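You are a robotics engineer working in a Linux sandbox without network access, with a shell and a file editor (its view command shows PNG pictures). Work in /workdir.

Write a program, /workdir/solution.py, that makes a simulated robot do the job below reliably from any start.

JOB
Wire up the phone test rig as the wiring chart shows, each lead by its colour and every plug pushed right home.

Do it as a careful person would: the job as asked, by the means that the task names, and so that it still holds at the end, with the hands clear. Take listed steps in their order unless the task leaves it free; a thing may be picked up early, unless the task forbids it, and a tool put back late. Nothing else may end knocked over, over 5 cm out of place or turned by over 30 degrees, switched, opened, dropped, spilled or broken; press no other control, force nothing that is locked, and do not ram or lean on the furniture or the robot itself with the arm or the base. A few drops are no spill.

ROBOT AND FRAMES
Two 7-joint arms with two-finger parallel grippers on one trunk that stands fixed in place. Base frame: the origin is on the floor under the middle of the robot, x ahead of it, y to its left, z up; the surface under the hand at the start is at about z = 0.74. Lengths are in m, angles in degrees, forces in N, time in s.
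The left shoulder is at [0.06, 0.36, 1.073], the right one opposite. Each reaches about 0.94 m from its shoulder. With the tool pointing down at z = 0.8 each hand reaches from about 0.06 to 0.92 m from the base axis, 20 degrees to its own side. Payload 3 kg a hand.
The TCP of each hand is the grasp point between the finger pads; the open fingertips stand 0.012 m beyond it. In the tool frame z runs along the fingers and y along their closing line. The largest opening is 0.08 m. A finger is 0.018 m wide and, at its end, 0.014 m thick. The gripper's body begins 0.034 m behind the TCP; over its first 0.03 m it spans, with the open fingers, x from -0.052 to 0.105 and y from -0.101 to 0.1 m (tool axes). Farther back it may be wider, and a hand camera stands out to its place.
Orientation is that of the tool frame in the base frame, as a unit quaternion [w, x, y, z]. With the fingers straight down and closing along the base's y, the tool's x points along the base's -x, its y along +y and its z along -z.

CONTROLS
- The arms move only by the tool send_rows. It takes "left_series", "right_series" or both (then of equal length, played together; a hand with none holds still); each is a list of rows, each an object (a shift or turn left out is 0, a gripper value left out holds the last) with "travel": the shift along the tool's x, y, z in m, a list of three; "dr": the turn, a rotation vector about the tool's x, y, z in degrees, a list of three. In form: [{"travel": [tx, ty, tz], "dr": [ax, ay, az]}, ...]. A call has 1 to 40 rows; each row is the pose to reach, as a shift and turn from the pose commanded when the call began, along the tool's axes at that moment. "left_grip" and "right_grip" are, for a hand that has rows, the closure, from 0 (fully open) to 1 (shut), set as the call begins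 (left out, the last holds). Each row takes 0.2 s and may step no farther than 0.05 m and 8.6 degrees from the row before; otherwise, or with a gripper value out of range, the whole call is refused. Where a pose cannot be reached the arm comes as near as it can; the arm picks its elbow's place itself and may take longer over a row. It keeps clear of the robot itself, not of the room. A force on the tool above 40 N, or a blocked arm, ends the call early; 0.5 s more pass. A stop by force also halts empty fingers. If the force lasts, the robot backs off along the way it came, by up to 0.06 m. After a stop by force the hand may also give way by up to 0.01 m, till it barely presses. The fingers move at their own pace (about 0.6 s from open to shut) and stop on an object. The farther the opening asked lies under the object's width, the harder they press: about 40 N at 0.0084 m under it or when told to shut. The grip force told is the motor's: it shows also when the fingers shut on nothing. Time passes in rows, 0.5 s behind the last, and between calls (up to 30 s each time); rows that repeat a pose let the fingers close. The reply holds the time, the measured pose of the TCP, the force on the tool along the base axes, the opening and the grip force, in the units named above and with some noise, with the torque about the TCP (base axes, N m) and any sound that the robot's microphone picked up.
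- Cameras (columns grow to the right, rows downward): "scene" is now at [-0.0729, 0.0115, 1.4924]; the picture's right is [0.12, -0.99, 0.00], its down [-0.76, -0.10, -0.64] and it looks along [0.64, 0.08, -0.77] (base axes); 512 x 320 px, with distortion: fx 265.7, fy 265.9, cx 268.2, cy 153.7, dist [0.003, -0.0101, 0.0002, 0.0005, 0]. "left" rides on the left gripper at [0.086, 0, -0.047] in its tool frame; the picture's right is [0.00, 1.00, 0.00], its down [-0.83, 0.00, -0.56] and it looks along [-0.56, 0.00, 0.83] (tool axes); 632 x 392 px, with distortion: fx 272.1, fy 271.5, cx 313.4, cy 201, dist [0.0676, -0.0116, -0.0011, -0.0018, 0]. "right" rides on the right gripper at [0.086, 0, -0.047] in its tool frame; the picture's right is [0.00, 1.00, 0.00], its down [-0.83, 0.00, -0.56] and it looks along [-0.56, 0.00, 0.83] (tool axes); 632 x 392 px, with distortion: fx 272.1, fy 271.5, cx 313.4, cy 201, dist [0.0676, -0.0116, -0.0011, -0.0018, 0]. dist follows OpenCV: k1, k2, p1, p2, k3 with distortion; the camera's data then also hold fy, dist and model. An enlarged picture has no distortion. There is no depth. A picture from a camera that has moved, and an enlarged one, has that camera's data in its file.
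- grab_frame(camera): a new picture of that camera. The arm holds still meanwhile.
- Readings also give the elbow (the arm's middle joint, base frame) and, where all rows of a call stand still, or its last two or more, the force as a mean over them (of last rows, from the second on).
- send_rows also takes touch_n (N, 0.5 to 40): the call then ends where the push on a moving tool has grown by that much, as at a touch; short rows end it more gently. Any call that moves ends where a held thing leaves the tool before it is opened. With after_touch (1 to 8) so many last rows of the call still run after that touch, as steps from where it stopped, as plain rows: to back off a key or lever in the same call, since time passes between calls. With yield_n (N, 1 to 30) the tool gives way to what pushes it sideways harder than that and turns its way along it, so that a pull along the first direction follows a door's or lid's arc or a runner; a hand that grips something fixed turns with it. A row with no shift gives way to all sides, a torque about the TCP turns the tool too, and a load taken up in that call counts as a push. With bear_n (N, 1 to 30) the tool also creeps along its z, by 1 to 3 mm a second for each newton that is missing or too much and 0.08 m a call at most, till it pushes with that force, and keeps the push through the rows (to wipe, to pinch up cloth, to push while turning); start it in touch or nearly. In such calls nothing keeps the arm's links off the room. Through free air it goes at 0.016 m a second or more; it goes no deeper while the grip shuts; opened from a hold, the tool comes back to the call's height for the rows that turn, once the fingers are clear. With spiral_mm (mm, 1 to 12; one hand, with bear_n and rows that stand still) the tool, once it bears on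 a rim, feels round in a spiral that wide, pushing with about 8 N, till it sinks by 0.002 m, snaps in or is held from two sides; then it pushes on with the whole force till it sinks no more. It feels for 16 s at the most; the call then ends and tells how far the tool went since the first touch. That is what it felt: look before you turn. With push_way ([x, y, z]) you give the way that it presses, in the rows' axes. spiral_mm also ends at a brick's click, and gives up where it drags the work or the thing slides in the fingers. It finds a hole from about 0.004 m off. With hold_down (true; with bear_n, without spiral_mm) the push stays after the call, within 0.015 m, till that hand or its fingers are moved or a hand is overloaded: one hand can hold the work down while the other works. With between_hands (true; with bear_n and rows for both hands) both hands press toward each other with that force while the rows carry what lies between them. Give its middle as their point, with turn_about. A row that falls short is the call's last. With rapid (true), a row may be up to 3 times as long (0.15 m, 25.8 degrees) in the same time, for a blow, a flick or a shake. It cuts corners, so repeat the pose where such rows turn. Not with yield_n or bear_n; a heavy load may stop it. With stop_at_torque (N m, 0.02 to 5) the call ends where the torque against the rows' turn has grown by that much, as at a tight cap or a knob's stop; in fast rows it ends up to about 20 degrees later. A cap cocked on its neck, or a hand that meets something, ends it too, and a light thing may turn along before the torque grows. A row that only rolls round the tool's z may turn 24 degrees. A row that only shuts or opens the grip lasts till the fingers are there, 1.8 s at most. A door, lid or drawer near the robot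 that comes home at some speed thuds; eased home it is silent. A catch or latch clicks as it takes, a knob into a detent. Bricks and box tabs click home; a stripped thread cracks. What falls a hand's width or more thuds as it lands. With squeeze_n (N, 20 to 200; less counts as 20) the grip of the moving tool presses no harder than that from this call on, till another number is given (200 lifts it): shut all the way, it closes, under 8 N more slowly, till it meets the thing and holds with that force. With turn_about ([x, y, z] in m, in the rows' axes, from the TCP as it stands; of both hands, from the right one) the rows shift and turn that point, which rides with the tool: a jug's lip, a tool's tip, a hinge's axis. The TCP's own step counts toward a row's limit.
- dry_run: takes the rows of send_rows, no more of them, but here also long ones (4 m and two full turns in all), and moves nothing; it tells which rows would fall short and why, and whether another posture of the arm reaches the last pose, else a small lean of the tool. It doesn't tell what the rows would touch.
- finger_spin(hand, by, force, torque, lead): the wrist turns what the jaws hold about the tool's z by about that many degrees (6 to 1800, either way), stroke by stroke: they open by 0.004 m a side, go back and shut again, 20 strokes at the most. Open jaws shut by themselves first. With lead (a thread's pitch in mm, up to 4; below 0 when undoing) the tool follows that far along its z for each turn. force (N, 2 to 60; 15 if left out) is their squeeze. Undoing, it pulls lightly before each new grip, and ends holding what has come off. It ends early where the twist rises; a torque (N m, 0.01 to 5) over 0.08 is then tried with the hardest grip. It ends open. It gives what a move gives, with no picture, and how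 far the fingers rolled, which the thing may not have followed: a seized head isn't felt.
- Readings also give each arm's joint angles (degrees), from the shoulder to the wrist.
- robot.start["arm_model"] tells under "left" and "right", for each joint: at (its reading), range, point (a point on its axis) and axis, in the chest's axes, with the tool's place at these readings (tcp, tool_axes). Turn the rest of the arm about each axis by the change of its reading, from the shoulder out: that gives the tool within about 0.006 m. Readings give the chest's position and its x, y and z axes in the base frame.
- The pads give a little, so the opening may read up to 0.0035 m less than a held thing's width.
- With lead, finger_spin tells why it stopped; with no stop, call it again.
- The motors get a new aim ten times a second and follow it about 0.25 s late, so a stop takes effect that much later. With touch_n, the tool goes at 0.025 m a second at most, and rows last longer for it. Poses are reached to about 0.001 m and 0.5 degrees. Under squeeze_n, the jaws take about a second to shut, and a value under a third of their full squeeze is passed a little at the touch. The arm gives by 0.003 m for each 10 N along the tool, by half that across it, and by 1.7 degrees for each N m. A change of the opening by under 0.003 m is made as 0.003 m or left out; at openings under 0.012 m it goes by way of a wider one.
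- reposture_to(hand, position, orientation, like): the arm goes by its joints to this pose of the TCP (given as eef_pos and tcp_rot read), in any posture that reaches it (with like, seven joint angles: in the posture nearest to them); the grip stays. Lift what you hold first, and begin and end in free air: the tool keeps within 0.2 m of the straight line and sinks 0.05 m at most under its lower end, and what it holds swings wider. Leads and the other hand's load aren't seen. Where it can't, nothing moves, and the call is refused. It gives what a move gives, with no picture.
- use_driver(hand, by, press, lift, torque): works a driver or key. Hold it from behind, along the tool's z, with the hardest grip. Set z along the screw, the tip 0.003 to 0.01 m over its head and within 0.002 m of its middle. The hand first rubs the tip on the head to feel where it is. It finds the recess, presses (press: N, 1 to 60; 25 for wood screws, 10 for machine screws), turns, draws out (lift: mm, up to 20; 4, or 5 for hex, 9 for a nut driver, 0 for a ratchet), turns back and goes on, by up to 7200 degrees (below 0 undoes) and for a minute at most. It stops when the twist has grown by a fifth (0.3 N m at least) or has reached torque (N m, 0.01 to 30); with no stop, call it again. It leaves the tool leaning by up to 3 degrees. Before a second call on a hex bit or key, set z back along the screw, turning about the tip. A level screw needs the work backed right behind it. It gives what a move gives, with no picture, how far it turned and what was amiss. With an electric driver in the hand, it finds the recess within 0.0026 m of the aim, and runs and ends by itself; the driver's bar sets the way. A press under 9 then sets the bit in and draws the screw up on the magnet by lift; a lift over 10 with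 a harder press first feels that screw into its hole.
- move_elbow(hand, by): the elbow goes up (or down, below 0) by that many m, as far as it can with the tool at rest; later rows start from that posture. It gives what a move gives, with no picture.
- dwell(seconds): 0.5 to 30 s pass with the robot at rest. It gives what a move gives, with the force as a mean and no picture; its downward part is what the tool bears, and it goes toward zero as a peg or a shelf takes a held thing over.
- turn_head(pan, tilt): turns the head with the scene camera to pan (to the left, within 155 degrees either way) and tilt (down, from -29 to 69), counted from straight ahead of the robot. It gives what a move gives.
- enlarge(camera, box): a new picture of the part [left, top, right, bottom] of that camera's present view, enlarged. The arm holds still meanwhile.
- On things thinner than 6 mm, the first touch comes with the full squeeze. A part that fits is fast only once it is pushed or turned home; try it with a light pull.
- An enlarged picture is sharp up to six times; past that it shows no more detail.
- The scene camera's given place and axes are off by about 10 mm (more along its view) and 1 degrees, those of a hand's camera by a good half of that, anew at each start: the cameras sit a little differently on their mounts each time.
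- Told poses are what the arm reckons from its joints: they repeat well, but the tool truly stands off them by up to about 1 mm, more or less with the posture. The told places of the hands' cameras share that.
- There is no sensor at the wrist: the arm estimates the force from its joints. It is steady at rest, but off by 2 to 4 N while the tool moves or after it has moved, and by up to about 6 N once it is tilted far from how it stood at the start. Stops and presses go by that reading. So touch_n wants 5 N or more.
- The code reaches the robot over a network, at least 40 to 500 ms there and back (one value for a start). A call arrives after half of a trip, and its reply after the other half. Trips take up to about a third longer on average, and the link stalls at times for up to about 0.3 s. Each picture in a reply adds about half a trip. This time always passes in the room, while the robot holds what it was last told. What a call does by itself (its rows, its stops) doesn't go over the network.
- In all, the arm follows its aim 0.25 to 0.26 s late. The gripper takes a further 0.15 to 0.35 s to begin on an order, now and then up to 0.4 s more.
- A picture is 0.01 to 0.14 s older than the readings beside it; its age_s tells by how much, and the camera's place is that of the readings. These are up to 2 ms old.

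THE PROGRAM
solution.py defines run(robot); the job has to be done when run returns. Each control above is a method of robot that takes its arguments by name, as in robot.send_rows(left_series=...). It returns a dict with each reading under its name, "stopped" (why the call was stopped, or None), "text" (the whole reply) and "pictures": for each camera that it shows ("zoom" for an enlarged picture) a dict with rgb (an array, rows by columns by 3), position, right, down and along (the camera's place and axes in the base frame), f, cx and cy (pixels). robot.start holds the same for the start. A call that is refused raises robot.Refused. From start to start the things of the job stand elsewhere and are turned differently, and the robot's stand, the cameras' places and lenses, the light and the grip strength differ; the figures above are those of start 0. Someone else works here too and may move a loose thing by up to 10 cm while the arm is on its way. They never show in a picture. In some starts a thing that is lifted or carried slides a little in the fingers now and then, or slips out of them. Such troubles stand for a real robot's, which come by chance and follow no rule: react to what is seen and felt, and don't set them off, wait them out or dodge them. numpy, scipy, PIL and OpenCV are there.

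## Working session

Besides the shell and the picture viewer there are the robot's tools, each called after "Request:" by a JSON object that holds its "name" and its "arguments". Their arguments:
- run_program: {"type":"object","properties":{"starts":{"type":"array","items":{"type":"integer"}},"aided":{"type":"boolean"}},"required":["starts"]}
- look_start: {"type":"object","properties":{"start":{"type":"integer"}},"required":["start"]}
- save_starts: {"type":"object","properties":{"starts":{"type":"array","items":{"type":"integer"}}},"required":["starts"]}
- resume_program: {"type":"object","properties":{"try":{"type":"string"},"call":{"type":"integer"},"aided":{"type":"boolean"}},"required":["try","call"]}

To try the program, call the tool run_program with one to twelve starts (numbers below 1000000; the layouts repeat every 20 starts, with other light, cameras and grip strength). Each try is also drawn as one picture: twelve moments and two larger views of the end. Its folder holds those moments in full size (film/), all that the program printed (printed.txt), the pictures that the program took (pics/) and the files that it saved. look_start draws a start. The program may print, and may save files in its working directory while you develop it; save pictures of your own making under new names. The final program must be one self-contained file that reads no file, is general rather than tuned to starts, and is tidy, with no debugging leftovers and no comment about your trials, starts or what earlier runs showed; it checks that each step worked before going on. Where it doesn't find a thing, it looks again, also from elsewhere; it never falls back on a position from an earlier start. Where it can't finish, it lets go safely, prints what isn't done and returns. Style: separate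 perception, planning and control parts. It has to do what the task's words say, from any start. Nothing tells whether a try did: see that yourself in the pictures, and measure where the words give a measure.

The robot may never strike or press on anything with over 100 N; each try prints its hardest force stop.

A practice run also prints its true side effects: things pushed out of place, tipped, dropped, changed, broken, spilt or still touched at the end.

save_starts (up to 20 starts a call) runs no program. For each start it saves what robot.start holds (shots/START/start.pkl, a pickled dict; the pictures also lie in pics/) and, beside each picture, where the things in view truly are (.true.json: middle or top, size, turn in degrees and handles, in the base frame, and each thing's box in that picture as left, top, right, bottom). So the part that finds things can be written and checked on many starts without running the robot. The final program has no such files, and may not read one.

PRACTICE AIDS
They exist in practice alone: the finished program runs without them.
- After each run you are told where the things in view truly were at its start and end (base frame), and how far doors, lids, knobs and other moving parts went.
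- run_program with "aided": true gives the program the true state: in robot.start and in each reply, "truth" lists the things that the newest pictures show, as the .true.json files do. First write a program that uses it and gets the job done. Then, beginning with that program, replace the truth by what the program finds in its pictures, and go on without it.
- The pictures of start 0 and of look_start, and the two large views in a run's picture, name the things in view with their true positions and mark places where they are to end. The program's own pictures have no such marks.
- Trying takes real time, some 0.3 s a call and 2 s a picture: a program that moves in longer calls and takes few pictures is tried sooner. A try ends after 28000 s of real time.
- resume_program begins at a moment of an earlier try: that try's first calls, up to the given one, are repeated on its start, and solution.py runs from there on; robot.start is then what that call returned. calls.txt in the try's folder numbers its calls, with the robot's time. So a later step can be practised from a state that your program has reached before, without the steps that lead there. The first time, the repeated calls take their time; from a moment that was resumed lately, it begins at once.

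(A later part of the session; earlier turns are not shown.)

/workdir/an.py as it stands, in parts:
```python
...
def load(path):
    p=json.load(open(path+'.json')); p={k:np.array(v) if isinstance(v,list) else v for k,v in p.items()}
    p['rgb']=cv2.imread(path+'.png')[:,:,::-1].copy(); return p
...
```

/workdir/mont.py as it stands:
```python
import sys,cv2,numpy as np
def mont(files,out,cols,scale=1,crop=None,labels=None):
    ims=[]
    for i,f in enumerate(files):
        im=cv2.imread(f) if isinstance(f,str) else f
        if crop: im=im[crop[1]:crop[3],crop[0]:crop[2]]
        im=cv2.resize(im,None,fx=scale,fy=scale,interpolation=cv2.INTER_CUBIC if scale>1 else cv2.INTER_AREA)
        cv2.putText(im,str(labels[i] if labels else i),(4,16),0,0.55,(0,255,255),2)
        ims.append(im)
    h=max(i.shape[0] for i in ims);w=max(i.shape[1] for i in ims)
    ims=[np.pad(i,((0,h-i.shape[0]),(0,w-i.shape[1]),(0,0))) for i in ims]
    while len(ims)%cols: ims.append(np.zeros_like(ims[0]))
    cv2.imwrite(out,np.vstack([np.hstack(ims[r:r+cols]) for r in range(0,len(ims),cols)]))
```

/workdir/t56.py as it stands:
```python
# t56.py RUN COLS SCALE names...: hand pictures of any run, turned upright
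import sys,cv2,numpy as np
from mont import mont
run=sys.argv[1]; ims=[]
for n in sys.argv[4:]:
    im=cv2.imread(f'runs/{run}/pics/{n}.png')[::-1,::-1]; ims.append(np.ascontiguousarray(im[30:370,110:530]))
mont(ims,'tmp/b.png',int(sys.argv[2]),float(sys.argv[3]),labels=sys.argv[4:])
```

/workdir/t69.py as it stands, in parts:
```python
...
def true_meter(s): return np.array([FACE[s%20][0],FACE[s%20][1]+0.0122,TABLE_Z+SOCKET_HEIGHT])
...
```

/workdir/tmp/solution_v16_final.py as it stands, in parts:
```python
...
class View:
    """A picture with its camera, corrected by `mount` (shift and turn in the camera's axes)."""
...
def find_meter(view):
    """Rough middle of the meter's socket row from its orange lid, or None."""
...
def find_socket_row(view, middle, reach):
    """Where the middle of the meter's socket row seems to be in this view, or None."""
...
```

```bash
cd /workdir && cat src/40_plan.py
```

```text
# ======================================================================
# Planning: the order of the plugs
# ======================================================================

def curve(*handles):
    """Points of the Bézier curve with these handles, seen from above."""
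    part, points = np.linspace(0, 1, 40)[:, None], [np.asarray(handle)[None, :2] for handle in handles]
    while len(points) > 1:
        points = [a + part * (b - a) for a, b in zip(points, points[1:])]
    return points[0]


class LeadModel:
    """A loose lead as a chain of links that springs back to a hairpin and rubs on the table.

    Its points, from one plug's boot to the other plug's front, are complex numbers x + iy.
    """

    LINK, COUNT, STIFFNESS = 0.0175, 22, 2.3

    def __init__(self, plug, mate):
        self.plug, self.along = plug, self.LINK * np.arange(self.COUNT)
        bend = np.exp(-((self.along - CABLE_LENGTH / 2) / 0.06) ** 2)
        side = np.sign(np.cross(boot_of(mate) - boot_of(plug), heading(plug.yaw) + heading(mate.yaw))[2])
        self.bends = side * np.radians(260) * bend / bend.sum()
        self.angles = np.radians(plug.yaw + 180) + np.cumsum(self.bends)
        behind_mate = mate.front - self.along[::-1, None] * heading(mate.yaw)
        self.points = self._relax(plug, behind_mate @ [1, 1j, 0], 20.0 * (self.along >= self.along[-3]), 8)

    def _relax(self, plug, former, friction, rounds):
        """Where the points come to rest with the plug there, while friction holds them to their former places."""
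        bending = np.eye(self.COUNT) - np.eye(self.COUNT, k=-1)
        springs = self.STIFFNESS * bending.T * np.r_[2, np.ones(self.COUNT - 2), 10]
        boot = boot_of(plug) @ [1, 1j, 0]
        for _ in range(rounds):
            links = self.LINK * np.exp(1j * self.angles)
            slips, moves = boot + np.cumsum(links) - former, np.tri(self.COUNT) * 1j * links
            drags = moves.conj().T * friction / np.maximum(abs(slips), 0.0015)
            strains = np.diff(self.angles, prepend=np.radians(plug.yaw + 180)) - self.bends
            self.angles -= np.linalg.solve((drags @ moves).real + springs @ bending, (drags @ slips).real + springs @ strains)
        return boot + np.cumsum(self.LINK * np.exp(1j * self.angles))

    def carry_to(self, place):
        """How the lead lies, seen from above, once the plug has been lifted to the socket at this place."""
        friction = np.r_[np.minimum(self.along[:-2] / 0.3, 1) ** 2, 5, 5]
        for left in np.linspace(1, 0, 9)[1:]:
            plug = self.plug._replace(front=place + left * (self.plug.front - place), yaw=left * self.plug.yaw)
            self.points = self._relax(plug, self.points, friction, 4)
        return np.vstack([boot_of(plug)[:2], np.c_[self.points.real, self.points.imag]])


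def hindrance(cable, plug):
    """From 0 to 1, how much a cable along these points is in the way of taking the plug.

    Near the sockets, where it starts, it hangs high enough to be swept aside.
    """
    def distance(ahead):
        return np.linalg.norm(cable - (plug.front + ahead * heading(plug.yaw))[:2], axis=1).min()

    nearness = max(0.0, 1 - distance(-0.017) / 0.032, 1 - distance(0.005) / 0.015)
    return nearness * np.interp(cable[0, 0] - plug.front[0], (0.04, 0.08), (0.5, 1.0))


def overhang(place, plug):
    """How much a plug in the socket at this place is in the way of taking one that lies close to the rig."""
    before, beside, _ = abs(middle_of(plug) - place)
    return 1.5 * max(1 - beside / 0.12, 0.0) * (before < 0.04)


def upset(place, plug, mate, mate_side, cable):
    """What it costs to carry one end of a lead across the other, which twists it, or to move that far or to the rig."""
    leg, moved = cable[:9], mate._replace(front=np.r_[cable[-1], TABLE_Z], yaw=yaw_of(cable[-1] - cable[-3]))
    beside = mate_side * (moved.front[1] - leg[abs(leg[:, 0] - moved.front[0]).argmin(), 1])
    crowding = max(hindrance(leg, moved) + overhang(place, mate), np.clip(1 - beside / 0.03, 0, 2))
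    drag = np.linalg.norm(leg[0] - mate.front[:2]) - 0.15
    shove, room = place[0] - plug.front[0] - 0.05, place[0] - mate.front[0] - 0.015
    return crowding + 3 * max(drag, shove * (shove > room), np.linalg.norm(moved.front - mate.front))


def order_costs(sockets, mates, loose, plugged, cables, hand, too_early):
    """For each socket, how much cables will hinder the rest of the job if its plug is the next one.

    `cables` are those that were seen to come from a socket. `too_early` tells for each socket what it costs to serve
    it before each other one.
    """
    count = len(sockets)
    by_leg, by_arch = np.zeros((2, count, count))
    for k, mate in enumerate(mates):
        boot, mate_boot = sockets[[k, mate]] - 0.037 * EX
        bow = (0.235 - 0.4 * abs(boot[1] - mate_boot[1])) * EX
        arch, both_loose = curve(boot, boot - bow, mate_boot - bow, mate_boot), k in loose and mate in loose
        cable = LeadModel(loose[k], loose[mate]).carry_to(sockets[k]) if both_loose else cables.get(k, arch)
        for n, other in loose.items():
            by_arch[k, n] = hindrance(arch, other) / 2 + overhang(sockets[k], other)
            by_leg[k, n] = hindrance(cable, other) + overhang(sockets[k], other)
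        if both_loose:
            by_leg[k, mate] = upset(sockets[k], loose[k], loose[mate], np.sign(k - mate), cable)

    bits = 1 << np.arange(count)
    done = (np.arange(1 << count)[:, None] & bits) > 0
    hindered = (done & ~done[:, mates]) @ by_leg + (done & done[:, mates]) @ by_arch
    jostled = 0.2 * ~done[:, mates] * (~done @ by_leg.T)
    costs = np.where(done, np.inf, hindered + jostled + ~done @ too_early.T)
    hands = np.array([socket.hand == hand for socket in SOCKETS], int)
    change = 0.12 * (hands != np.arange(2)[:, None])
    rest, now = np.zeros((1 << count, 2)), sum(1 << k for k in plugged)
    for state in range((1 << count) - 2, now, -1):
        rest[state] = (costs[state] + rest[state | bits, hands] + change).min(1)
    return costs[now] + rest[now | bits, hands] + change[1]


# ======================================================================
# Planning: grasps and paths
# ======================================================================

CARRY_Z = TABLE_Z + 0.068
FREE_Z = TABLE_Z + 0.22
HOVER = 0.045
NEAREST_X = 0.42
CAMERA_PLACE = np.array([0.086, 0.0, -0.047])
CAMERA_AXES = np.array([[0, 1, 0], [-0.828, 0, -0.5607], [-0.5607, 0, 0.828]]).T

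# The gripper without its fingers: its body, the block on its front, and the camera.
HAND_POINTS = np.vstack([
    box_points((-0.018, -0.102, -0.034), (0.018, 0.102, -0.045), 0.009),
    box_points((-0.022, -0.102, -0.045), (0.022, 0.102, -0.105), 0.015),
    box_points((-0.052, -0.020, -0.043), (-0.027, 0.020, -0.081), 0.01),
    [(x, y, -0.043) for x in np.arange(-0.052, -0.027, 0.002) for y in (-0.02, 0.0, 0.02)],
    [(x, y, z) for x, z in ((0.096, -0.049), (0.108, -0.069), (0.075, -0.060)) for y in (-0.013, 0.0, 0.013)],
])

# Ways to hold a plug: the tool's lean, and how far behind the plug's front it is.
HOLDS = ((16, 0.018), (20, 0.020), (24, 0.021), (28, 0.024))
SECOND_HOLDS = ((18, 0.018), (28, 0.021), (35, 0.0225))

# Ways to hold a cable: the tool's lean, and its turn against the cable. Close to the rig the tool has to lean far.
CABLE_HOLDS = ((0, 0), (12, 0), (12, 20), (12, -20), (12, 35), (12, -35), (0, 55), (0, -55), (0, 180))
STEEP_CABLE_HOLDS = tuple((30, twist) for twist in range(-60, 61, 15))

# A plug meets its socket's catch about this far from home.
CATCH = 0.0047

# Cables above this height can be swept aside by fingers that pass over the plugs on the table.
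SWEPT_Z = TABLE_Z + 0.016

# What counts against a grasp: each mm² of other leads under the fingers, that the plug is only moved aside,
# that the like has been tried, and that a hanging cable can't be swept out of the way.
CLUTTER_COST, SHIFT_COST, RETRY_COST, SNAG_COST = 2, 50, 45, 200

# `reach` is how far the plug's front lies from the tool; `width` is that of what is grasped.
# Where cables hang in the way, the shut fingers come down aside by `entry` and sweep in from there.
# The lead is lifted off along `draw`; `blockers` are the colours of the leads that lie under the fingers.
Grasp = namedtuple("Grasp", "pose yaw lean reach width opening entry draw blockers cost")

# A grasp, the posture to set out from, and the way along which the lead is moved aside unless it is plugged in.
# A plug that doesn't get into its socket is laid down at `spot`.
Step = namedtuple("Step", "grasp posture way spot")


def camera_pose(place, rotation):
    """The tool's pose that puts its camera at `place`."""
    return Pose(place - rotation @ CAMERA_PLACE, rotation)


def looking_at(point, rotation, distance):
    return camera_pose(point - distance * rotation @ CAMERA_AXES[:, 2], rotation)


def at_height(pose, height):
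    return pose.shifted((height - pose.position[2]) * EZ)


def lowest_height(lean):
    """The tool's height at which its fingertips touch the table."""
    return TABLE_Z + 0.0112 * heading(lean)[0] + 0.009 * abs(heading(lean)[1])


def hold_for(kind, lean, reach, height):
    return Hold(attitude(0, lean).T @ [reach, 0, TABLE_Z + SHAPES[kind].height / 2 - height], lean)


def seated_pose(place, hold):
    """The tool's pose with the held plug right home."""
    rotation = attitude(0, hold.lean)
    return Pose(place - rotation @ hold.front, rotation)


class Obstacles:
    """Upright boxes that the gripper has to keep off, each as its lowest and its highest corner."""

    def __init__(self, boxes):
        self.boxes = list(boxes)
        self.low, self.high = np.array(self.boxes).transpose(1, 0, 2)

    def clearance(self, pose, opening):
        fingers = [box_points(*box, 0.009) for box in finger_boxes(opening)]
        points = pose.place(np.vstack([HAND_POINTS, *fingers]))[:, None]
        outside = np.maximum(self.low - points, points - self.high)
        return (np.linalg.norm(np.maximum(outside, 0), axis=-1) + np.minimum(outside.max(-1), 0)).min()

    def route(self, start, goal, opening, lowest=0.0):
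        """Poses that lead to the goal, no lower than `lowest` in between, and over what is in the way."""
        least = min(0.012, self.clearance(start, opening), self.clearance(goal, opening)) - 0.001
        for rise in np.arange(0, 0.16, 0.02):
            height = max(lowest, min(start.position[2], goal.position[2])) + rise
            ends = [at_height(pose, max(height, pose.position[2])) for pose in (start, goal)]
            if all(self.clearance(pose, opening) > least for pose in ends[0].path_to(ends[1:], 0.01, 4.0)):
                break
        return [*(end for end, pose in zip(ends, (start, goal)) if end.position[2] > pose.position[2] + 0.001), goal]

    def lets_push(self, place, hold, kind, short=0.0):
        """Whether the hand stays clear of the rig with the held plug home, or that much short of it."""
        place = np.array([self.low[0, 0] - short, place[1], TABLE_Z + SOCKET_HEIGHT])
        return self.clearance(seated_pose(place, hold), SHAPES[kind].width) > 0.0024

    def second_hold(self, place, kind):
        """How to grip a plug that already sticks in its socket."""
        holds = [Hold(attitude(0, lean).T @ [reach, 0, -0.0085], lean) for lean, reach in SECOND_HOLDS]
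        return next((hold for hold in holds if self.lets_push(place, hold, kind)), holds[-1])


def device_boxes(sockets):
    face, middle = sockets[:, 0].mean(), sockets[:, 1].mean() - np.mean([socket.offset for socket in SOCKETS])
    return [((face, middle + right, 0), (face + 0.25, middle + left, TABLE_Z + height)) for right, left, height in DEVICES]


def plugged_box(place, kind, margin=0.0):
    shape = SHAPES[kind]
    half = np.array([0, shape.width / 2 + margin, shape.height / 2 + margin])
    return place - half - (shape.length + BOOT_LENGTH + margin) * EX, place + half


def standing_box(low, high, top):
    return (low[0], low[1], 0), (high[0], high[1], top)


def printer_boxes(low, high):
    """Round a label printer whose dark side shows between these corners, and round the label that overhangs its front."""
    inner, outer = low[1] - 0.003, max(high[1], low[1] + 0.13)
    return [standing_box((low[0] - 0.003, inner), (low[0] + 0.12, outer), TABLE_Z + 0.085),
            standing_box((low[0] - 0.042, inner + 0.018), (low[0], outer), TABLE_Z + 0.085)]


def lifting(grasp):
    """The poses by which a lead is lifted off the table, and drawn out from under other cables."""
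    return [grasp.pose.shifted(0.006 * EZ), grasp.pose.shifted(0.014 * EZ + grasp.draw)]


class Planner:
    """Plans what one hand does next, from its map of the table. A second map, if there is one, shows heights."""

    # Where the fingers may come down beside a grasp, the nearest first.
    ENTRIES = np.vstack([np.zeros(3), *(far * heading(np.arange(0, 360, 15.0)) for far in np.arange(0.004, 0.05, 0.004))])

    def __init__(self, table, devices, obstacles, posture_for, plugged, tried, second=None):
        self.table, self.second, self.devices, self.obstacles = table, second, devices, obstacles
        self.posture_for, self.tried, self.anchored = posture_for, tried, {plug.colour for plug in plugged}
        self.hanging, self.lying = np.zeros((0, 3)), dict(table.shares)
        # Where the cable of each plugged lead runs, and where those that are plugged in at both ends.
        *bands, self.loops = np.zeros((len(COLOURS) + 1, *table.seen.shape), np.float32)
        self.bands = dict(zip(COLOURS, bands))
        for plug in plugged:
            cable = table.plugged_cable(plug)
            self.hanging = np.vstack([self.hanging, cable[cable[:, 2] > SWEPT_Z]])
            self.lying[plug.colour] = self.lying[plug.colour] * ~table.behind(cable[cable[:, 2] > SWEPT_Z], 0.009)
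            band = table.behind(cable, 0.007)
            self.bands[plug.colour][band] = 1
            if sum(other.colour == plug.colour for other in plugged) == 2:
                self.loops[band] = 1

    def _patch(self, layer, middle, yaw, half_length, half_width):
        """Which square millimetres of an oblong on the table show a colour."""
        rows, columns = round(half_length * 1000), round(half_width * 1000)
        points = grid(middle, 0.001 * heading(yaw), 0.001 * heading(yaw + 90), rows, columns)
        return self.table.read(layer, points) > 0.6

    def _clutter(self, middle, yaw, opening, own, by_body):
        """For each colour, how much of cables and other plugs, in mm², lies where the fingers come down and close.

        What they would catch counts threefold if it is plugged in, or if it would be carried off with a plug.
        Black close to what is grasped may be its shadow, and white on it a glint.
        """
        oblong, areas = (middle, yaw, 0.009, opening / 2 + 0.013), {}
        for colour, layer in self.lying.items():
            cells, fixed = self._patch(layer, *oblong), self._patch(self.bands[colour], *oblong)
            aside = abs(np.arange(cells.shape[1]) - cells.shape[1] // 2) * 0.001 - (opening - 0.009) / 2
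            cells &= aside > 0.004 if colour == own else fixed | (aside > {"black": 0.007, "white": 0.0}.get(colour, -1))
            areas[colour] = cells.sum() + 2 * (cells & (aside < 0.004) & (fixed | by_body)).sum()
        return areas

    def _snags(self, middles, yaw, lean, opening):
        """Whether fingers that come down at these places meet a hanging cable, or get it between them."""
        offsets = (self.hanging - np.asarray(middles)[..., None, :] * [1, 1, 0] - TABLE_Z * EZ) @ turn(np.radians(yaw) * EZ)
        ahead, aside, height = np.moveaxis(offsets, -1, 0)
        rearmost = -0.014 - height * np.tan(np.radians(lean))
        return ((abs(aside) < opening / 2 + 0.0185) & (ahead < 0.014) & (ahead > rearmost)).any(-1)

    def _entry(self, point, pose, yaw, lean):
        """The nearest place beside a grasp where the shut fingers can come down between the hanging cables, or None."""
        for entry in self.ENTRIES[~self._snags(point + self.ENTRIES, yaw, lean, 0.0)][:30]:
            if all(self.obstacles.clearance(pose.shifted(part * entry + 0.011 * EZ), 0.0) > 0.005 for part in (1.0, 0.5)):
                return entry
        return None

    def _is_pinned(self, plug):
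        """Whether the cable of a plugged lead crosses the plug's front or tip."""
        shape = SHAPES[plug.kind]
        middle = plug.front + (shape.tip / 2 - 0.003) * heading(plug.yaw)
        aside = (shape.width / 2 + 0.005) * heading(plug.yaw + 90)
        strips = [(middle + way * aside, plug.yaw, shape.tip / 2 + 0.008, 0.002) for way in (1, -1)]
        return any(all(self._patch(self.table.shares[colour], *strip).sum() > 5 for strip in strips)
                   for colour in self.anchored)

    def _grasp(self, plug, point, along, twist, lean, reach, width, height, cost):
        """The grasp with the fingertips at a point of the lead that runs `along` there, or None where it isn't free.

        The hand may come turned against the lead, which then turns along as the fingers close.
        """
        yaw, skew = wrap(along + twist), wrap(2 * twist) / 2
        opening = (width + 0.016 * abs(heading(skew)[1])) / heading(skew)[0] + 0.009
        ahead = 0.01 * heading(lean)[1]
        pose = Pose(np.r_[(point - ahead * heading(yaw))[:2], height], attitude(yaw, lean))
        if self.obstacles.clearance(pose, opening) < 0.005:
            return None
        entry, snags = None, self._snags(point, yaw, lean, opening)
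        if snags:
            entry = self._entry(point, pose, yaw, lean)
            cost += SNAG_COST if entry is None else 5 + 400 * np.linalg.norm(entry)
        draw = -(0.026 if snags or not plug.score or self._is_pinned(plug) else 0.008) * heading(along + skew)
        clutter = self._clutter(point, yaw, opening, plug.colour, width > CABLE_WIDTH)
        blockers = {colour for colour, area in clutter.items() if area > 20}
        cost += CLUTTER_COST * max(clutter.values()) + 0.8 * abs(skew) + 0.15 * max(abs(yaw) - 45, 0)
        cost += 500 * max(NEAREST_X - pose.position[0], 0)
        return Grasp(pose, yaw, lean, reach + ahead * np.sign(heading(twist)[0]), width, opening, entry, draw, blockers, cost)

    def _body_grasps(self, plug, holds, twists):
        grasps = []
        for lean, reach in holds:
            back = reach - 0.01 * heading(lean)[1]
            cost = 0.3 * abs(lean) + 4000 * max(0.01 - back, 0)
            grasps += [self._grasp(plug, plug.front - back * heading(plug.yaw), plug.yaw, twist, lean, back,
                                   SHAPES[plug.kind].width, lowest_height(lean) + 0.0012, cost) for twist in twists]
        return [grasp for grasp in grasps if grasp and plug.score]

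    def _cable_grasps(self, plug, cable, holds):
        grasps = []
        for n in range(2, len(cable) - 2, 2):
            along, reach = yaw_of(cable[n - 2] - cable[n + 2]), SHAPES[plug.kind].length + BOOT_LENGTH + TRACE_STEP * n
            raised = max(cable[n, 2] - TABLE_Z - 0.008, 0.0005)
            grasps += [self._grasp(plug, cable[n], along, twist, lean, reach, CABLE_WIDTH,
                                   lowest_height(lean) + raised, 22 + 4 * n + 0.3 * lean) for lean, twist in holds]
        return [grasp for grasp in grasps if grasp]

    def _direct_grasps(self, plug, place):
        """Grasps with which the plug can be pushed home at `place`."""
        holds = [(lean, reach) for lean, reach in HOLDS
                 if self.devices.lets_push(place, hold_for(plug.kind, lean, reach, lowest_height(lean) + 0.0012), plug.kind)]
        return self._body_grasps(plug, holds or HOLDS[-1:], (0, 10, -10, 20, -20))

    def blockers(self, plug, place):
        """The colours of the leads that are in the way of the best grasp for plugging the plug in."""
        grasps = self._direct_grasps(plug, place)
        return min(grasps, key=lambda grasp: grasp.cost).blockers if grasps else set()

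    def _step(self, grasp, goals, way, spot):
        posture = self.posture_for([grasp.pose.shifted(2 * HOVER * EZ), grasp.pose, *lifting(grasp), *goals])
        return None if posture is None else Step(grasp, posture, way, spot)

    def _plug_step(self, grasp, plug, place, way_aside):
        height = grasp.pose.position[2]
        seat = seated_pose(place, hold_for(plug.kind, grasp.lean, grasp.reach, height))
        goals = [at_height(grasp.pose, CARRY_Z), seat.shifted(-0.03 * EX), seat, seat.shifted(0.07 * EZ)]
        return self._step(grasp, goals, None, at_height(way_aside[-1], height) if way_aside else grasp.pose)

    def _free_room(self, plug):
        """For each cell of the map, how far the nearest thing is, but for this end of a lead."""
        body = plug.front - np.arange(-0.012, 0.04, 0.004)[:, None] * heading(plug.yaw)
        busy = self.table.busy & ~self.table.behind(np.vstack([body, self.table.trace_cable(plug)]), 0.02)
        return ndimage.distance_transform_edt(~busy & self.table.seen) * self.table.STEP

    def _crosses_loop(self, start, ends):
        """Whether the straight ways to these ends cross a lead that is plugged in at both ends, and so can't give way."""
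        return self.table.read(self.loops, start + np.linspace(0, 1, 41)[:, None, None] * (ends - start)).max(0) > 0.5

    def _way_aside(self, grasp, plug, place, free, mate, mate_side):
        """The poses by which this grasp lays the plug down in a free spot near its socket, or None.

        Held far down its cable, the plug can only be pulled, and then points to where it came from.
        A hand that holds it from the front and leans far can't turn it round, and only moves it.
        """
        facing = 0 if grasp.draw @ heading(grasp.yaw) < 0 else 180
        by_cable, trails = grasp.width == CABLE_WIDTH, grasp.reach > 0.065
        spots = grid(np.r_[place[0] - 0.125, plug.front[1:]], 0.01 * EX, 0.01 * EY, 8, 18).reshape(-1, 3)
        moves, yaws = np.linalg.norm(spots - plug.front, axis=1), trails * yaw_of((plug.front - spots).T)
        if facing and grasp.lean > 20:
            yaws = np.full(len(spots), wrap(grasp.yaw + facing))
        ends = spots - grasp.reach * heading(yaws)
        room = np.min([self.table.read(free, spots - 0.018 * heading(yaws)), self.table.read(free, ends) + 0.005,
                       2 * self.table.read(free, spots + 0.005 * heading(yaws))], 0)
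        cost = 0.5 * (moves + np.linalg.norm(spots - place, axis=1)) - 10 * np.minimum(room, 0.03)
        cost += 0.2 * self._snags(ends, 0, grasp.lean, grasp.width) + 10 * np.maximum(NEAREST_X - ends[:, 0], 0)
        cost += 0.01 * np.maximum(abs(yaws) - 40, 0) + trails * (moves < 0.04)
        cost += 0.35 * self._crosses_loop(grasp.pose.position, ends)
        if mate is not None:
            cost += 0.1 * (mate_side * (mate.front[1] - spots[:, 1]) < 0.02)
            anchored = plug.colour in self.anchored
            cost += 10 * np.maximum(np.linalg.norm(spots - mate.front, axis=1) - (0.25 if anchored else 0.2), 0)
            if anchored:
                cost += 100 * np.maximum(np.linalg.norm(ends - mate.front, axis=1) + grasp.reach - CABLE_LENGTH - 0.04, 0)
        height = grasp.pose.position[2] + 0.028 if by_cable else CARRY_Z - 0.012
        for n in np.argsort(cost)[:300]:
            end = Pose(np.r_[ends[n, :2], lowest_height(grasp.lean) + 0.003], attitude(yaws[n] + facing, grasp.lean))
            turning = at_height(end, height).shifted(0.02 * by_cable * heading(yaws[n]))
            again = Pose(np.r_[(spots[n] - 0.02 * heading(yaws[n]))[:2], TABLE_Z + 0.015], attitude(yaws[n], 20))
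            if all(self.obstacles.clearance(pose, 0.03) > 0.01 for pose in (again, end, turning)):
                return [*self.obstacles.route(lifting(grasp)[-1], turning, grasp.width, height), end]
        return None

    def next_step(self, plug, place, mate, mate_side):
        """The cheapest way to plug the plug in at `place`, or to move it to where it lies handier, or None.

        `mate` is the lead's other plug, if it is known; its socket lies to the left for a `mate_side` of 1.
        A plug that hangs on other cables is taken by its own cable.
        """
        cable = self.table.loose_cable(plug, self.second)
        DEBUG("heights", z=self.second and np.rint(1000 * (cable[::3, 2] - TABLE_Z)).astype(int).tolist())
        if len(cable) > 6 and cable[:4, 2].min() > SWEPT_Z:
            plug = plug._replace(score=0.0)
        shifts = self._cable_grasps(plug, cable, CABLE_HOLDS)
        shifts += self._body_grasps(plug, ((0, 0.017), (12, 0.021)), (0, 15, -15, 30, -30))
        shifts += self._body_grasps(plug, ((0, 0.015),), (45, -45, 60, -60, 180))
        if abs(plug.yaw) > 90:
            shifts += self._body_grasps(plug, ((0, 0.014), (12, 0.014), (24, 0.016)), (180, 165, -165, 150, -150, 135, -135))
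        if middle_of(plug)[0] > place[0] - 0.04:
            twists = [way + twist for way in (0, 180) for twist in range(-60, 61, 15)]
            shifts += self._body_grasps(plug, ((28, 0.026), (28, 0.012), (28, 0.004)), twists)
            shifts += self._cable_grasps(plug, cable[:13], STEEP_CABLE_HOLDS)
        options = [(grasp, False) for grasp in self._direct_grasps(plug, place)] + [(grasp, True) for grasp in shifts]

        def cost(option):
            grasp, shifted = option
            alike = sum(np.linalg.norm(step.grasp.pose.position - grasp.pose.position) < 0.011
                        for step in self.tried if (step.way is not None) == shifted)
            return grasp.cost + SHIFT_COST * shifted + RETRY_COST * alike

        free = self._free_room(plug)
        for grasp, shifted in sorted(options, key=cost)[:60]:
            way = self._way_aside(grasp, plug, place, free, mate, mate_side)
            step = way and self._step(grasp, way, way, None) if shifted else self._plug_step(grasp, plug, place, way)
            if step:
                return step
        return None
```

```bash
cd /workdir && cat src/10_geometry.py; cat t69.py t70.py; cat devwrap.py; cat ed.py; ls runs | tail -30
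```

```text
# ======================================================================
# Geometry
# ======================================================================

TOOL_DOWN = np.diag([-1.0, 1.0, -1.0])
EX, EY, EZ = np.eye(3)


class Pose(namedtuple("Pose", "position rotation")):
    """A frame in the room."""

    def place(self, points):
        return self.position + np.asarray(points) @ self.rotation.T

    def local(self, points):
        return (np.asarray(points) - self.position) @ self.rotation

    def shifted(self, shift):
        return Pose(self.position + shift, self.rotation)

    def turn_to(self, other):
        """The rotation vector to the other pose, in this one's axes and in degrees."""
        return Rotation.from_matrix(self.rotation.T @ other.rotation).as_rotvec(degrees=True)

    def path_to(self, goals, step=0.045, angle=8.0):
        """Poses in even steps from this one, by way of the goals, to the last of them."""
        path = []
        for start, goal in zip([self, *goals], goals):
            shift, twist = goal.position - start.position, start.turn_to(goal)
            count = max(1, int(np.ceil(max(np.linalg.norm(shift) / step, np.linalg.norm(twist) / angle))))
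            path += [Pose(start.position + part * shift, start.rotation @ turn(np.radians(part * twist)))
                     for part in np.arange(1, count + 1) / count]
        return path


def attitude(yaw=0.0, lean=0.0):
    """Tool frame with the fingers down, leaning ahead by `lean` towards the heading `yaw`."""
    return Rotation.from_euler("ZY", [yaw, -lean], degrees=True).as_matrix() @ TOOL_DOWN


def heading(yaw):
    return np.stack([np.cos(np.radians(yaw)), np.sin(np.radians(yaw)), 0.0 * yaw], -1)


def yaw_of(way):
    return np.degrees(np.arctan2(way[1], way[0]))


def turn(vector):
    return Rotation.from_rotvec(vector).as_matrix()


def unit(v):
    return v / (np.linalg.norm(v, axis=-1, keepdims=True) + 1e-12)


def wrap(angle):
    return (angle + 180.0) % 360.0 - 180.0


class View:
    """A picture with its camera, corrected by `mount` (shift and turn in the camera's axes)."""

    def __init__(self, picture, mount=None):
        self.picture = picture
        self.rgb = picture["rgb"]
        self.size = np.array(self.rgb.shape[1::-1])
        self.axes = np.array([picture["right"], picture["down"], picture["along"]], float).T
        self.position = np.array(picture["position"], float)
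        if mount is not None:
            self.position = self.position + self.axes @ mount[:3]
            self.axes = self.axes @ turn(mount[3:])
        self.focal = np.array([picture["f"], picture.get("fy", picture["f"])], float)
        self.centre = np.array([picture["cx"], picture["cy"]], float)
        self.dist = np.array(picture.get("dist", np.zeros(5)), float)
        self.hidden = np.zeros(self.rgb.shape[:2], np.uint8)

    def hide(self, *solids):
        """Leaves out what these convex things, given by their corners, cover."""
        for corners in solids:
            cv2.fillConvexPoly(self.hidden, cv2.convexHull(np.rint(self.project(corners)).astype(np.int32)), 1)
        return self

    def project(self, points):
        local = (np.asarray(points) - self.position) @ self.axes
        depth = np.maximum(local[..., 2], 1e-3)
        x, y = local[..., 0] / depth, local[..., 1] / depth
        if self.dist.any():
            k1, k2, p1, p2, k3 = self.dist
            r2 = np.minimum(x * x + y * y, 3.0)
            radial = 1 + r2 * (k1 + r2 * (k2 + r2 * k3))
            x, y = (x * radial + 2 * p1 * x * y + p2 * (r2 + 2 * x * x),
                    y * radial + p1 * (r2 + 2 * y * y) + 2 * p2 * x * y)
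        return np.stack([x, y], -1) * self.focal + self.centre

    def shows(self, points, margin=0):
        pixels = self.project(points)
        inside = ((pixels >= margin) & (pixels <= self.size - 1 - margin)).all(-1)
        column, row = np.moveaxis(np.clip(pixels, 0, self.size - 1).astype(int), -1, 0)
        return inside & (self.hidden[row, column] == 0)

    def sample(self, points):
        """The picture's colours at a two-dimensional grid of points in the room."""
        pixels = self.project(points).astype(np.float32)
        return cv2.remap(self.rgb, pixels[..., 0], pixels[..., 1], cv2.INTER_CUBIC, borderMode=cv2.BORDER_REPLICATE)

    def box_round(self, point, zoom):
        half = self.size / zoom / 2
        middle = np.clip(self.project(point), half, self.size - half)
        return [int(round(v)) for v in (*(middle - half), *(middle + half))]


def grid(origin, down, right, rows, columns):
    """Points of a plane, `origin` in the middle, for View.sample."""
    i, j = np.mgrid[-rows:rows + 1, -columns:columns + 1]
    return origin + i[..., None] * down + j[..., None] * right


def box_points(low, high, spacing=1.0):
    """Points on the faces of a box, no farther apart than `spacing`."""
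    axes = [np.linspace(a, b, int(np.ceil(abs(b - a) / spacing)) + 1) for a, b in zip(low, high)]
    points = np.stack(np.meshgrid(*axes), -1).reshape(-1, 3)
    return points[(np.isclose(points, low) | np.isclose(points, high)).any(1)]


def finger_boxes(opening, margin=0.0):
    """Opposite corners of the two fingers' ends, in the tool's axes."""
    return [((-0.009 - margin, side * (opening / 2 - margin), -0.034),
             (0.009 + margin, side * (opening / 2 + 0.014 + margin), 0.011 + margin)) for side in (1, -1)]
from S import *
import glob
FACE={0:(.705,-.05),1:(.705,.05),2:(.605,.05),3:(.605,-.05),4:(.655,0),5:(.605,.05),6:(.655,0),7:(.705,0),8:(.605,-.05),9:(.605,-.05),10:(.605,-.15),11:(.655,0),12:(.705,-.05),13:(.655,0),14:(.605,-.15),15:(.705,-.05),16:(.605,-.05),17:(.655,-.1),18:(.655,-.1),19:(.705,.05)}
def true_meter(s): return np.array([FACE[s%20][0],FACE[s%20][1]+0.0122,TABLE_Z+SOCKET_HEIGHT])
if __name__=='__main__':
    E={}
    for d in sorted(glob.glob('runs/0[1234]*')):
        s=int(d.split('start')[1]); f=[x for x in sorted(glob.glob(d+'/pics/*_scene.png')) if '000_' not in x]
        if f and s not in E:
            m=find_meter(View(load(f[0][:-4])))
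            E[s]=None if m is None else (m-true_meter(s))[:2]*1000
    A=np.array([e for e in E.values() if e is not None]); print(len(E),len(A),A.mean(0),A.std(0)); print(sorted((round(e[0]),round(e[1]),s) for s,e in E.items() if e is not None and np.linalg.norm(e)>32))
from t69 import *
E={}
for d in sorted(glob.glob('runs/0[1234]*')):
    s=int(d.split('start')[1]); t=true_meter(s)
    if s in E or int(d[5:8]) in (22,25,35,36,43): continue
    best=None
    for f in glob.glob(d+'/pics/*_right.json'):
        p=np.array(json.load(open(f))['position']); c=np.linalg.norm((p-t-[-0.08,0,0])[:2]*[0.5,1])
        if best is None or c<best[0]: best=(c,f[:-5])
    if best is None: continue
    v=View(load(best[1])); m=find_meter(v)
    lid=cv2.cvtColor(v.sample(grid(np.r_[t[0]+0.015,t[1],TABLE_Z+METER_HEIGHT],0.002*EX,0.004*EY,2,15)),cv2.COLOR_RGB2HSV).reshape(-1,3)
    wood=cv2.cvtColor(v.sample(grid(np.r_[t[0]+0.02,t[1]-0.097,TABLE_Z],0.002*EX,0.001*EY,2,1)),cv2.COLOR_RGB2HSV).reshape(-1,3)
    E[s]=None if m is None else (m-t)[:2]*1000
    if m is None or np.linalg.norm(E[s])>20: print(s,round(best[0],2),E[s],np.median(lid,0),np.median(wood,0))
A=np.array([e for e in E.values() if e is not None]); print(len(E),len(A),A.mean(0),A.std(0))


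# ---- development only
import pickle as _pk, traceback as _tb, time as _time
np.set_printoptions(precision=4,suppress=True,linewidth=250)
_OUT=open('out.txt','w'); _LOG=[]; _ST={'t':0,'n':0}
def _fmt(v):
    if isinstance(v,(float,np.floating)): return f'{v:.4g}'
    if isinstance(v,np.ndarray): return str(np.round(v,4 if abs(v).max()<1.2 else 1))
    return str(v).replace('np.float64','').replace('array','').replace('\n','')
def DEBUG(tag,**k):
    print(f"{_ST['t']:.0f}s c{_ST['n']} p{len(_LOG)-1} {tag}",*[f'{a}={_fmt(b)}' for a,b in k.items()],file=_OUT,flush=True)
class _Rec:
    def __init__(s,r): s._r=r; s.start=r.start; s.Refused=r.Refused
    def __getattr__(s,name):
        def call(**k):
            import sys
            r=getattr(s._r,name)(**k); _ST['n']+=1; _ST['t']=r.get('time',_ST['t'])
            if name in('grab_frame','enlarge'):
                f=sys._getframe(1); loc={}
                if f.f_code.co_name=='look':
                    arm=f.f_locals['self']; loc={'ins':sorted(f.f_back.f_locals['self'].in_sockets()) if hasattr(f.f_back.f_locals.get('self'),'in_sockets') else None,'mount':arm.mount,'pose':tuple(arm.pose),'gap':arm.opening,'sockets':arm.sockets,'joints':arm.joints,'bulky':getattr(f.f_back.f_locals.get('self'),'bulky',None)}; f=f.f_back
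                for a in('hold','plug','guess','k','kind'):
                    if a in f.f_locals and isinstance(f.f_locals[a],(tuple,int,str,np.integer)): v=f.f_locals[a]; loc[a]=tuple(v) if isinstance(v,tuple) else v
                p=dict(r['pictures']['zoom' if name=='enlarge' else k['camera']]); p['rgb']=cv2.imencode('.png',p['rgb'])[1]
                _LOG.append(dict(cam=k['camera'],tag=f.f_code.co_name,pic=p,truth=r.get('truth'),t=_ST['t'],**loc))
            elif r.get('stopped') or r.get('heard'): DEBUG('  >>',stopped=r.get('stopped'),heard=r.get('heard'))
            return r
        return call
_run=run
def run(robot):
    try: _run(_Rec(robot))
    except Exception: print(_tb.format_exc()[-600:]); _tb.print_exc(file=_OUT)
    finally:
        DEBUG('finished',cpu=_time.process_time()); [_pk.dump(_LOG[i:i+70],open(f'log{i//70}.pkl','wb')) for i in range(0,len(_LOG),70)]
def sub(path,old,new,count=1):
    s=open(path).read()
    assert old in s,(path,old[:60])
    open(path,'w').write(s.replace(old,new,count))
def between(path,a,b,new):
    s=open(path).read(); i=s.index(a); j=s.index(b,i) if b else len(s)
    open(path,'w').write(s[:i]+new+s[j:])
042_start2
042_start3
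042_start5
042_start9
043_start0
044_start0
044_start11
044_start12
044_start14
044_start15
044_start16
044_start17
044_start19
044_start6
044_start60
044_start7
044_start8
045_start120
045_start121
045_start122
045_start123
045_start124
045_start125
045_start126
045_start127
045_start128
045_start129
046_start124
047_start124
048_start124
```

```bash
cd /workdir && cat S.py; ls runs/045_start121/pics | head -50; cat runs/045_start121/printed.txt; grep -n "meter" src/30_leads.py src/25_chart.py
```

```text
import glob as _g, json, pickle, time
DBG={}
def DEBUG(**k): DBG.update(k)
for _f in sorted(_g.glob('/workdir/src/*.py')): exec(compile(open(_f).read(),_f,'exec'))
from mont import mont
np.set_printoptions(precision=4,suppress=True,linewidth=200)
def load(path):
    p=json.load(open(path+'.json')); p['rgb']=cv2.imread(path+'.png')[:,:,::-1].copy(); return p
CAM_AXES=np.array([[0,1,0],[-0.828,0,-0.5607],[-0.5607,0,0.828]]).T
def toolframe(l,h):
    st=l['state']; q=st[h+'_tcp_rot']
    return np.array(st[h+'_eef_pos']),Rotation.from_quat([*q[1:],q[0]]).as_matrix()
def tri(obs):
    A=np.zeros((3,3));b=np.zeros(3)
    for v,uv in obs:
        d=unit(v.rays([uv])[0]); M=np.eye(3)-np.outer(d,d); A+=M;b+=M@v.position
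    return np.linalg.solve(A,b)
def true_plug(t):
    c,k=t['name'].split()[:2]; s=SHAPES[k]; yaw=wrap(t['yaw']+90)
    return Plug(c,k,np.array(t['centre'])+heading(yaw)*((0.009+s.length+s.tip)/2-s.tip),yaw,1)
def draw_pts(im,v,pts,col=(0,255,0)):
    w,n=outline(v,pts)
    for p in v.project(w@pts): cv2.circle(im,(int(p[0]*8),int(p[1]*8)),6,col,-1,cv2.LINE_AA,3)
def plug_pts(p): return p.front+body_points(SHAPES[p.kind])@turn(np.radians(p.yaw)*EZ).T
KINDS={'blue':['phone','usb'],'red':['banana'],'black':['banana'],'white':['usb','phone'],'yellow':['usb','power'],'green':['audio']}
def DEBUG(tag,**k): DBG[tag]=k
def getlog(run):
    L=sum((pickle.load(open(f,'rb')) for f in sorted(_g.glob(f'/workdir/runs/{run}/log*.pkl'))),[])
    return Lazy(L)
class Lazy(list):
    def __getitem__(s,i):
        l=list.__getitem__(s,i)
        if l['pic']['rgb'].ndim<3: l['pic']['rgb']=cv2.imdecode(l['pic']['rgb'],1)
        return l
000_left.json
000_left.png
000_right.json
000_right.png
000_scene.json
000_scene.png
003_scene.json
003_scene.png
004_zoom.json
004_zoom.png
008_zoom.json
008_zoom.png
010_zoom.json
010_zoom.png
012_zoom.json
012_zoom.png
015_zoom.json
015_zoom.png
017_zoom.json
017_zoom.png
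022_zoom.json
022_zoom.png
025_zoom.json
025_zoom.png
027_zoom.json
027_zoom.png
029_zoom.json
029_zoom.png
032_zoom.json
032_zoom.png
037_zoom.json
037_zoom.png
040_zoom.json
040_zoom.png
042_zoom.json
042_zoom.png
044_zoom.json
044_zoom.png
047_zoom.json
047_zoom.png
Stopped: the right hand didn't find the sockets.
Not plugged in: blue phone, supply USB, supply OUT+, supply OUT-, meter IN+, meter IN-, meter USB A, meter USB B, red phone, red phone jack, speaker AUX, speaker DC.
src/30_leads.py:35:    def __init__(self, view, meter, closeups=()):
src/30_leads.py:37:        middle = np.array([meter[0] + 0.004 - self.DEPTH / 2, view.position[1], self.HEIGHT])
src/30_leads.py:45:        before, beside = meter[0] - self.points[..., 0], abs(self.points[..., 1] - meter[1])
src/25_chart.py:10:def chart_place(meter):
src/25_chart.py:12:    return np.array([meter[0] + 0.28, meter[1], TABLE_Z + 0.16])
src/25_chart.py:28:def read_chart(view, meter):
src/25_chart.py:31:    points = grid(chart_place(meter), -step * CHART_UP, -step * EY, 170, 340)
```

```bash
cd /workdir && cat > t71.py <<'E'
from t69 import *
d='runs/045_start121/pics/'
m=find_meter(View(load(d+'003_scene'))); t=true_meter(121); print(m,t)
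for n in ('008','010','012','015','017'):
    t0=time.time(); r=find_socket_row(View(load(d+n+'_zoom')),m,0.09); print(n,None if r is None else (r-t)*1000,time.time()-t0)
E
python3 t71.py; python3 t56.py 045_start121 3 0.8 003_scene 008_zoom 010_zoom 012_zoom 015_zoom 017_zoom
```

```text
[0.76   0.064  0.7755] [0.705  0.0622 0.7755]
008 [142.      81.1131 -63.2495] 42.60646867752075
010 [-8.     -6.6778 -6.2771] 63.02888035774231
012 [-8.     -2.7015 -8.8288] 45.927675008773804
015 [-11.       3.3779  -5.0155] 40.40649890899658
017 [-11.      -2.7477  -6.402 ] 55.84445905685425
```

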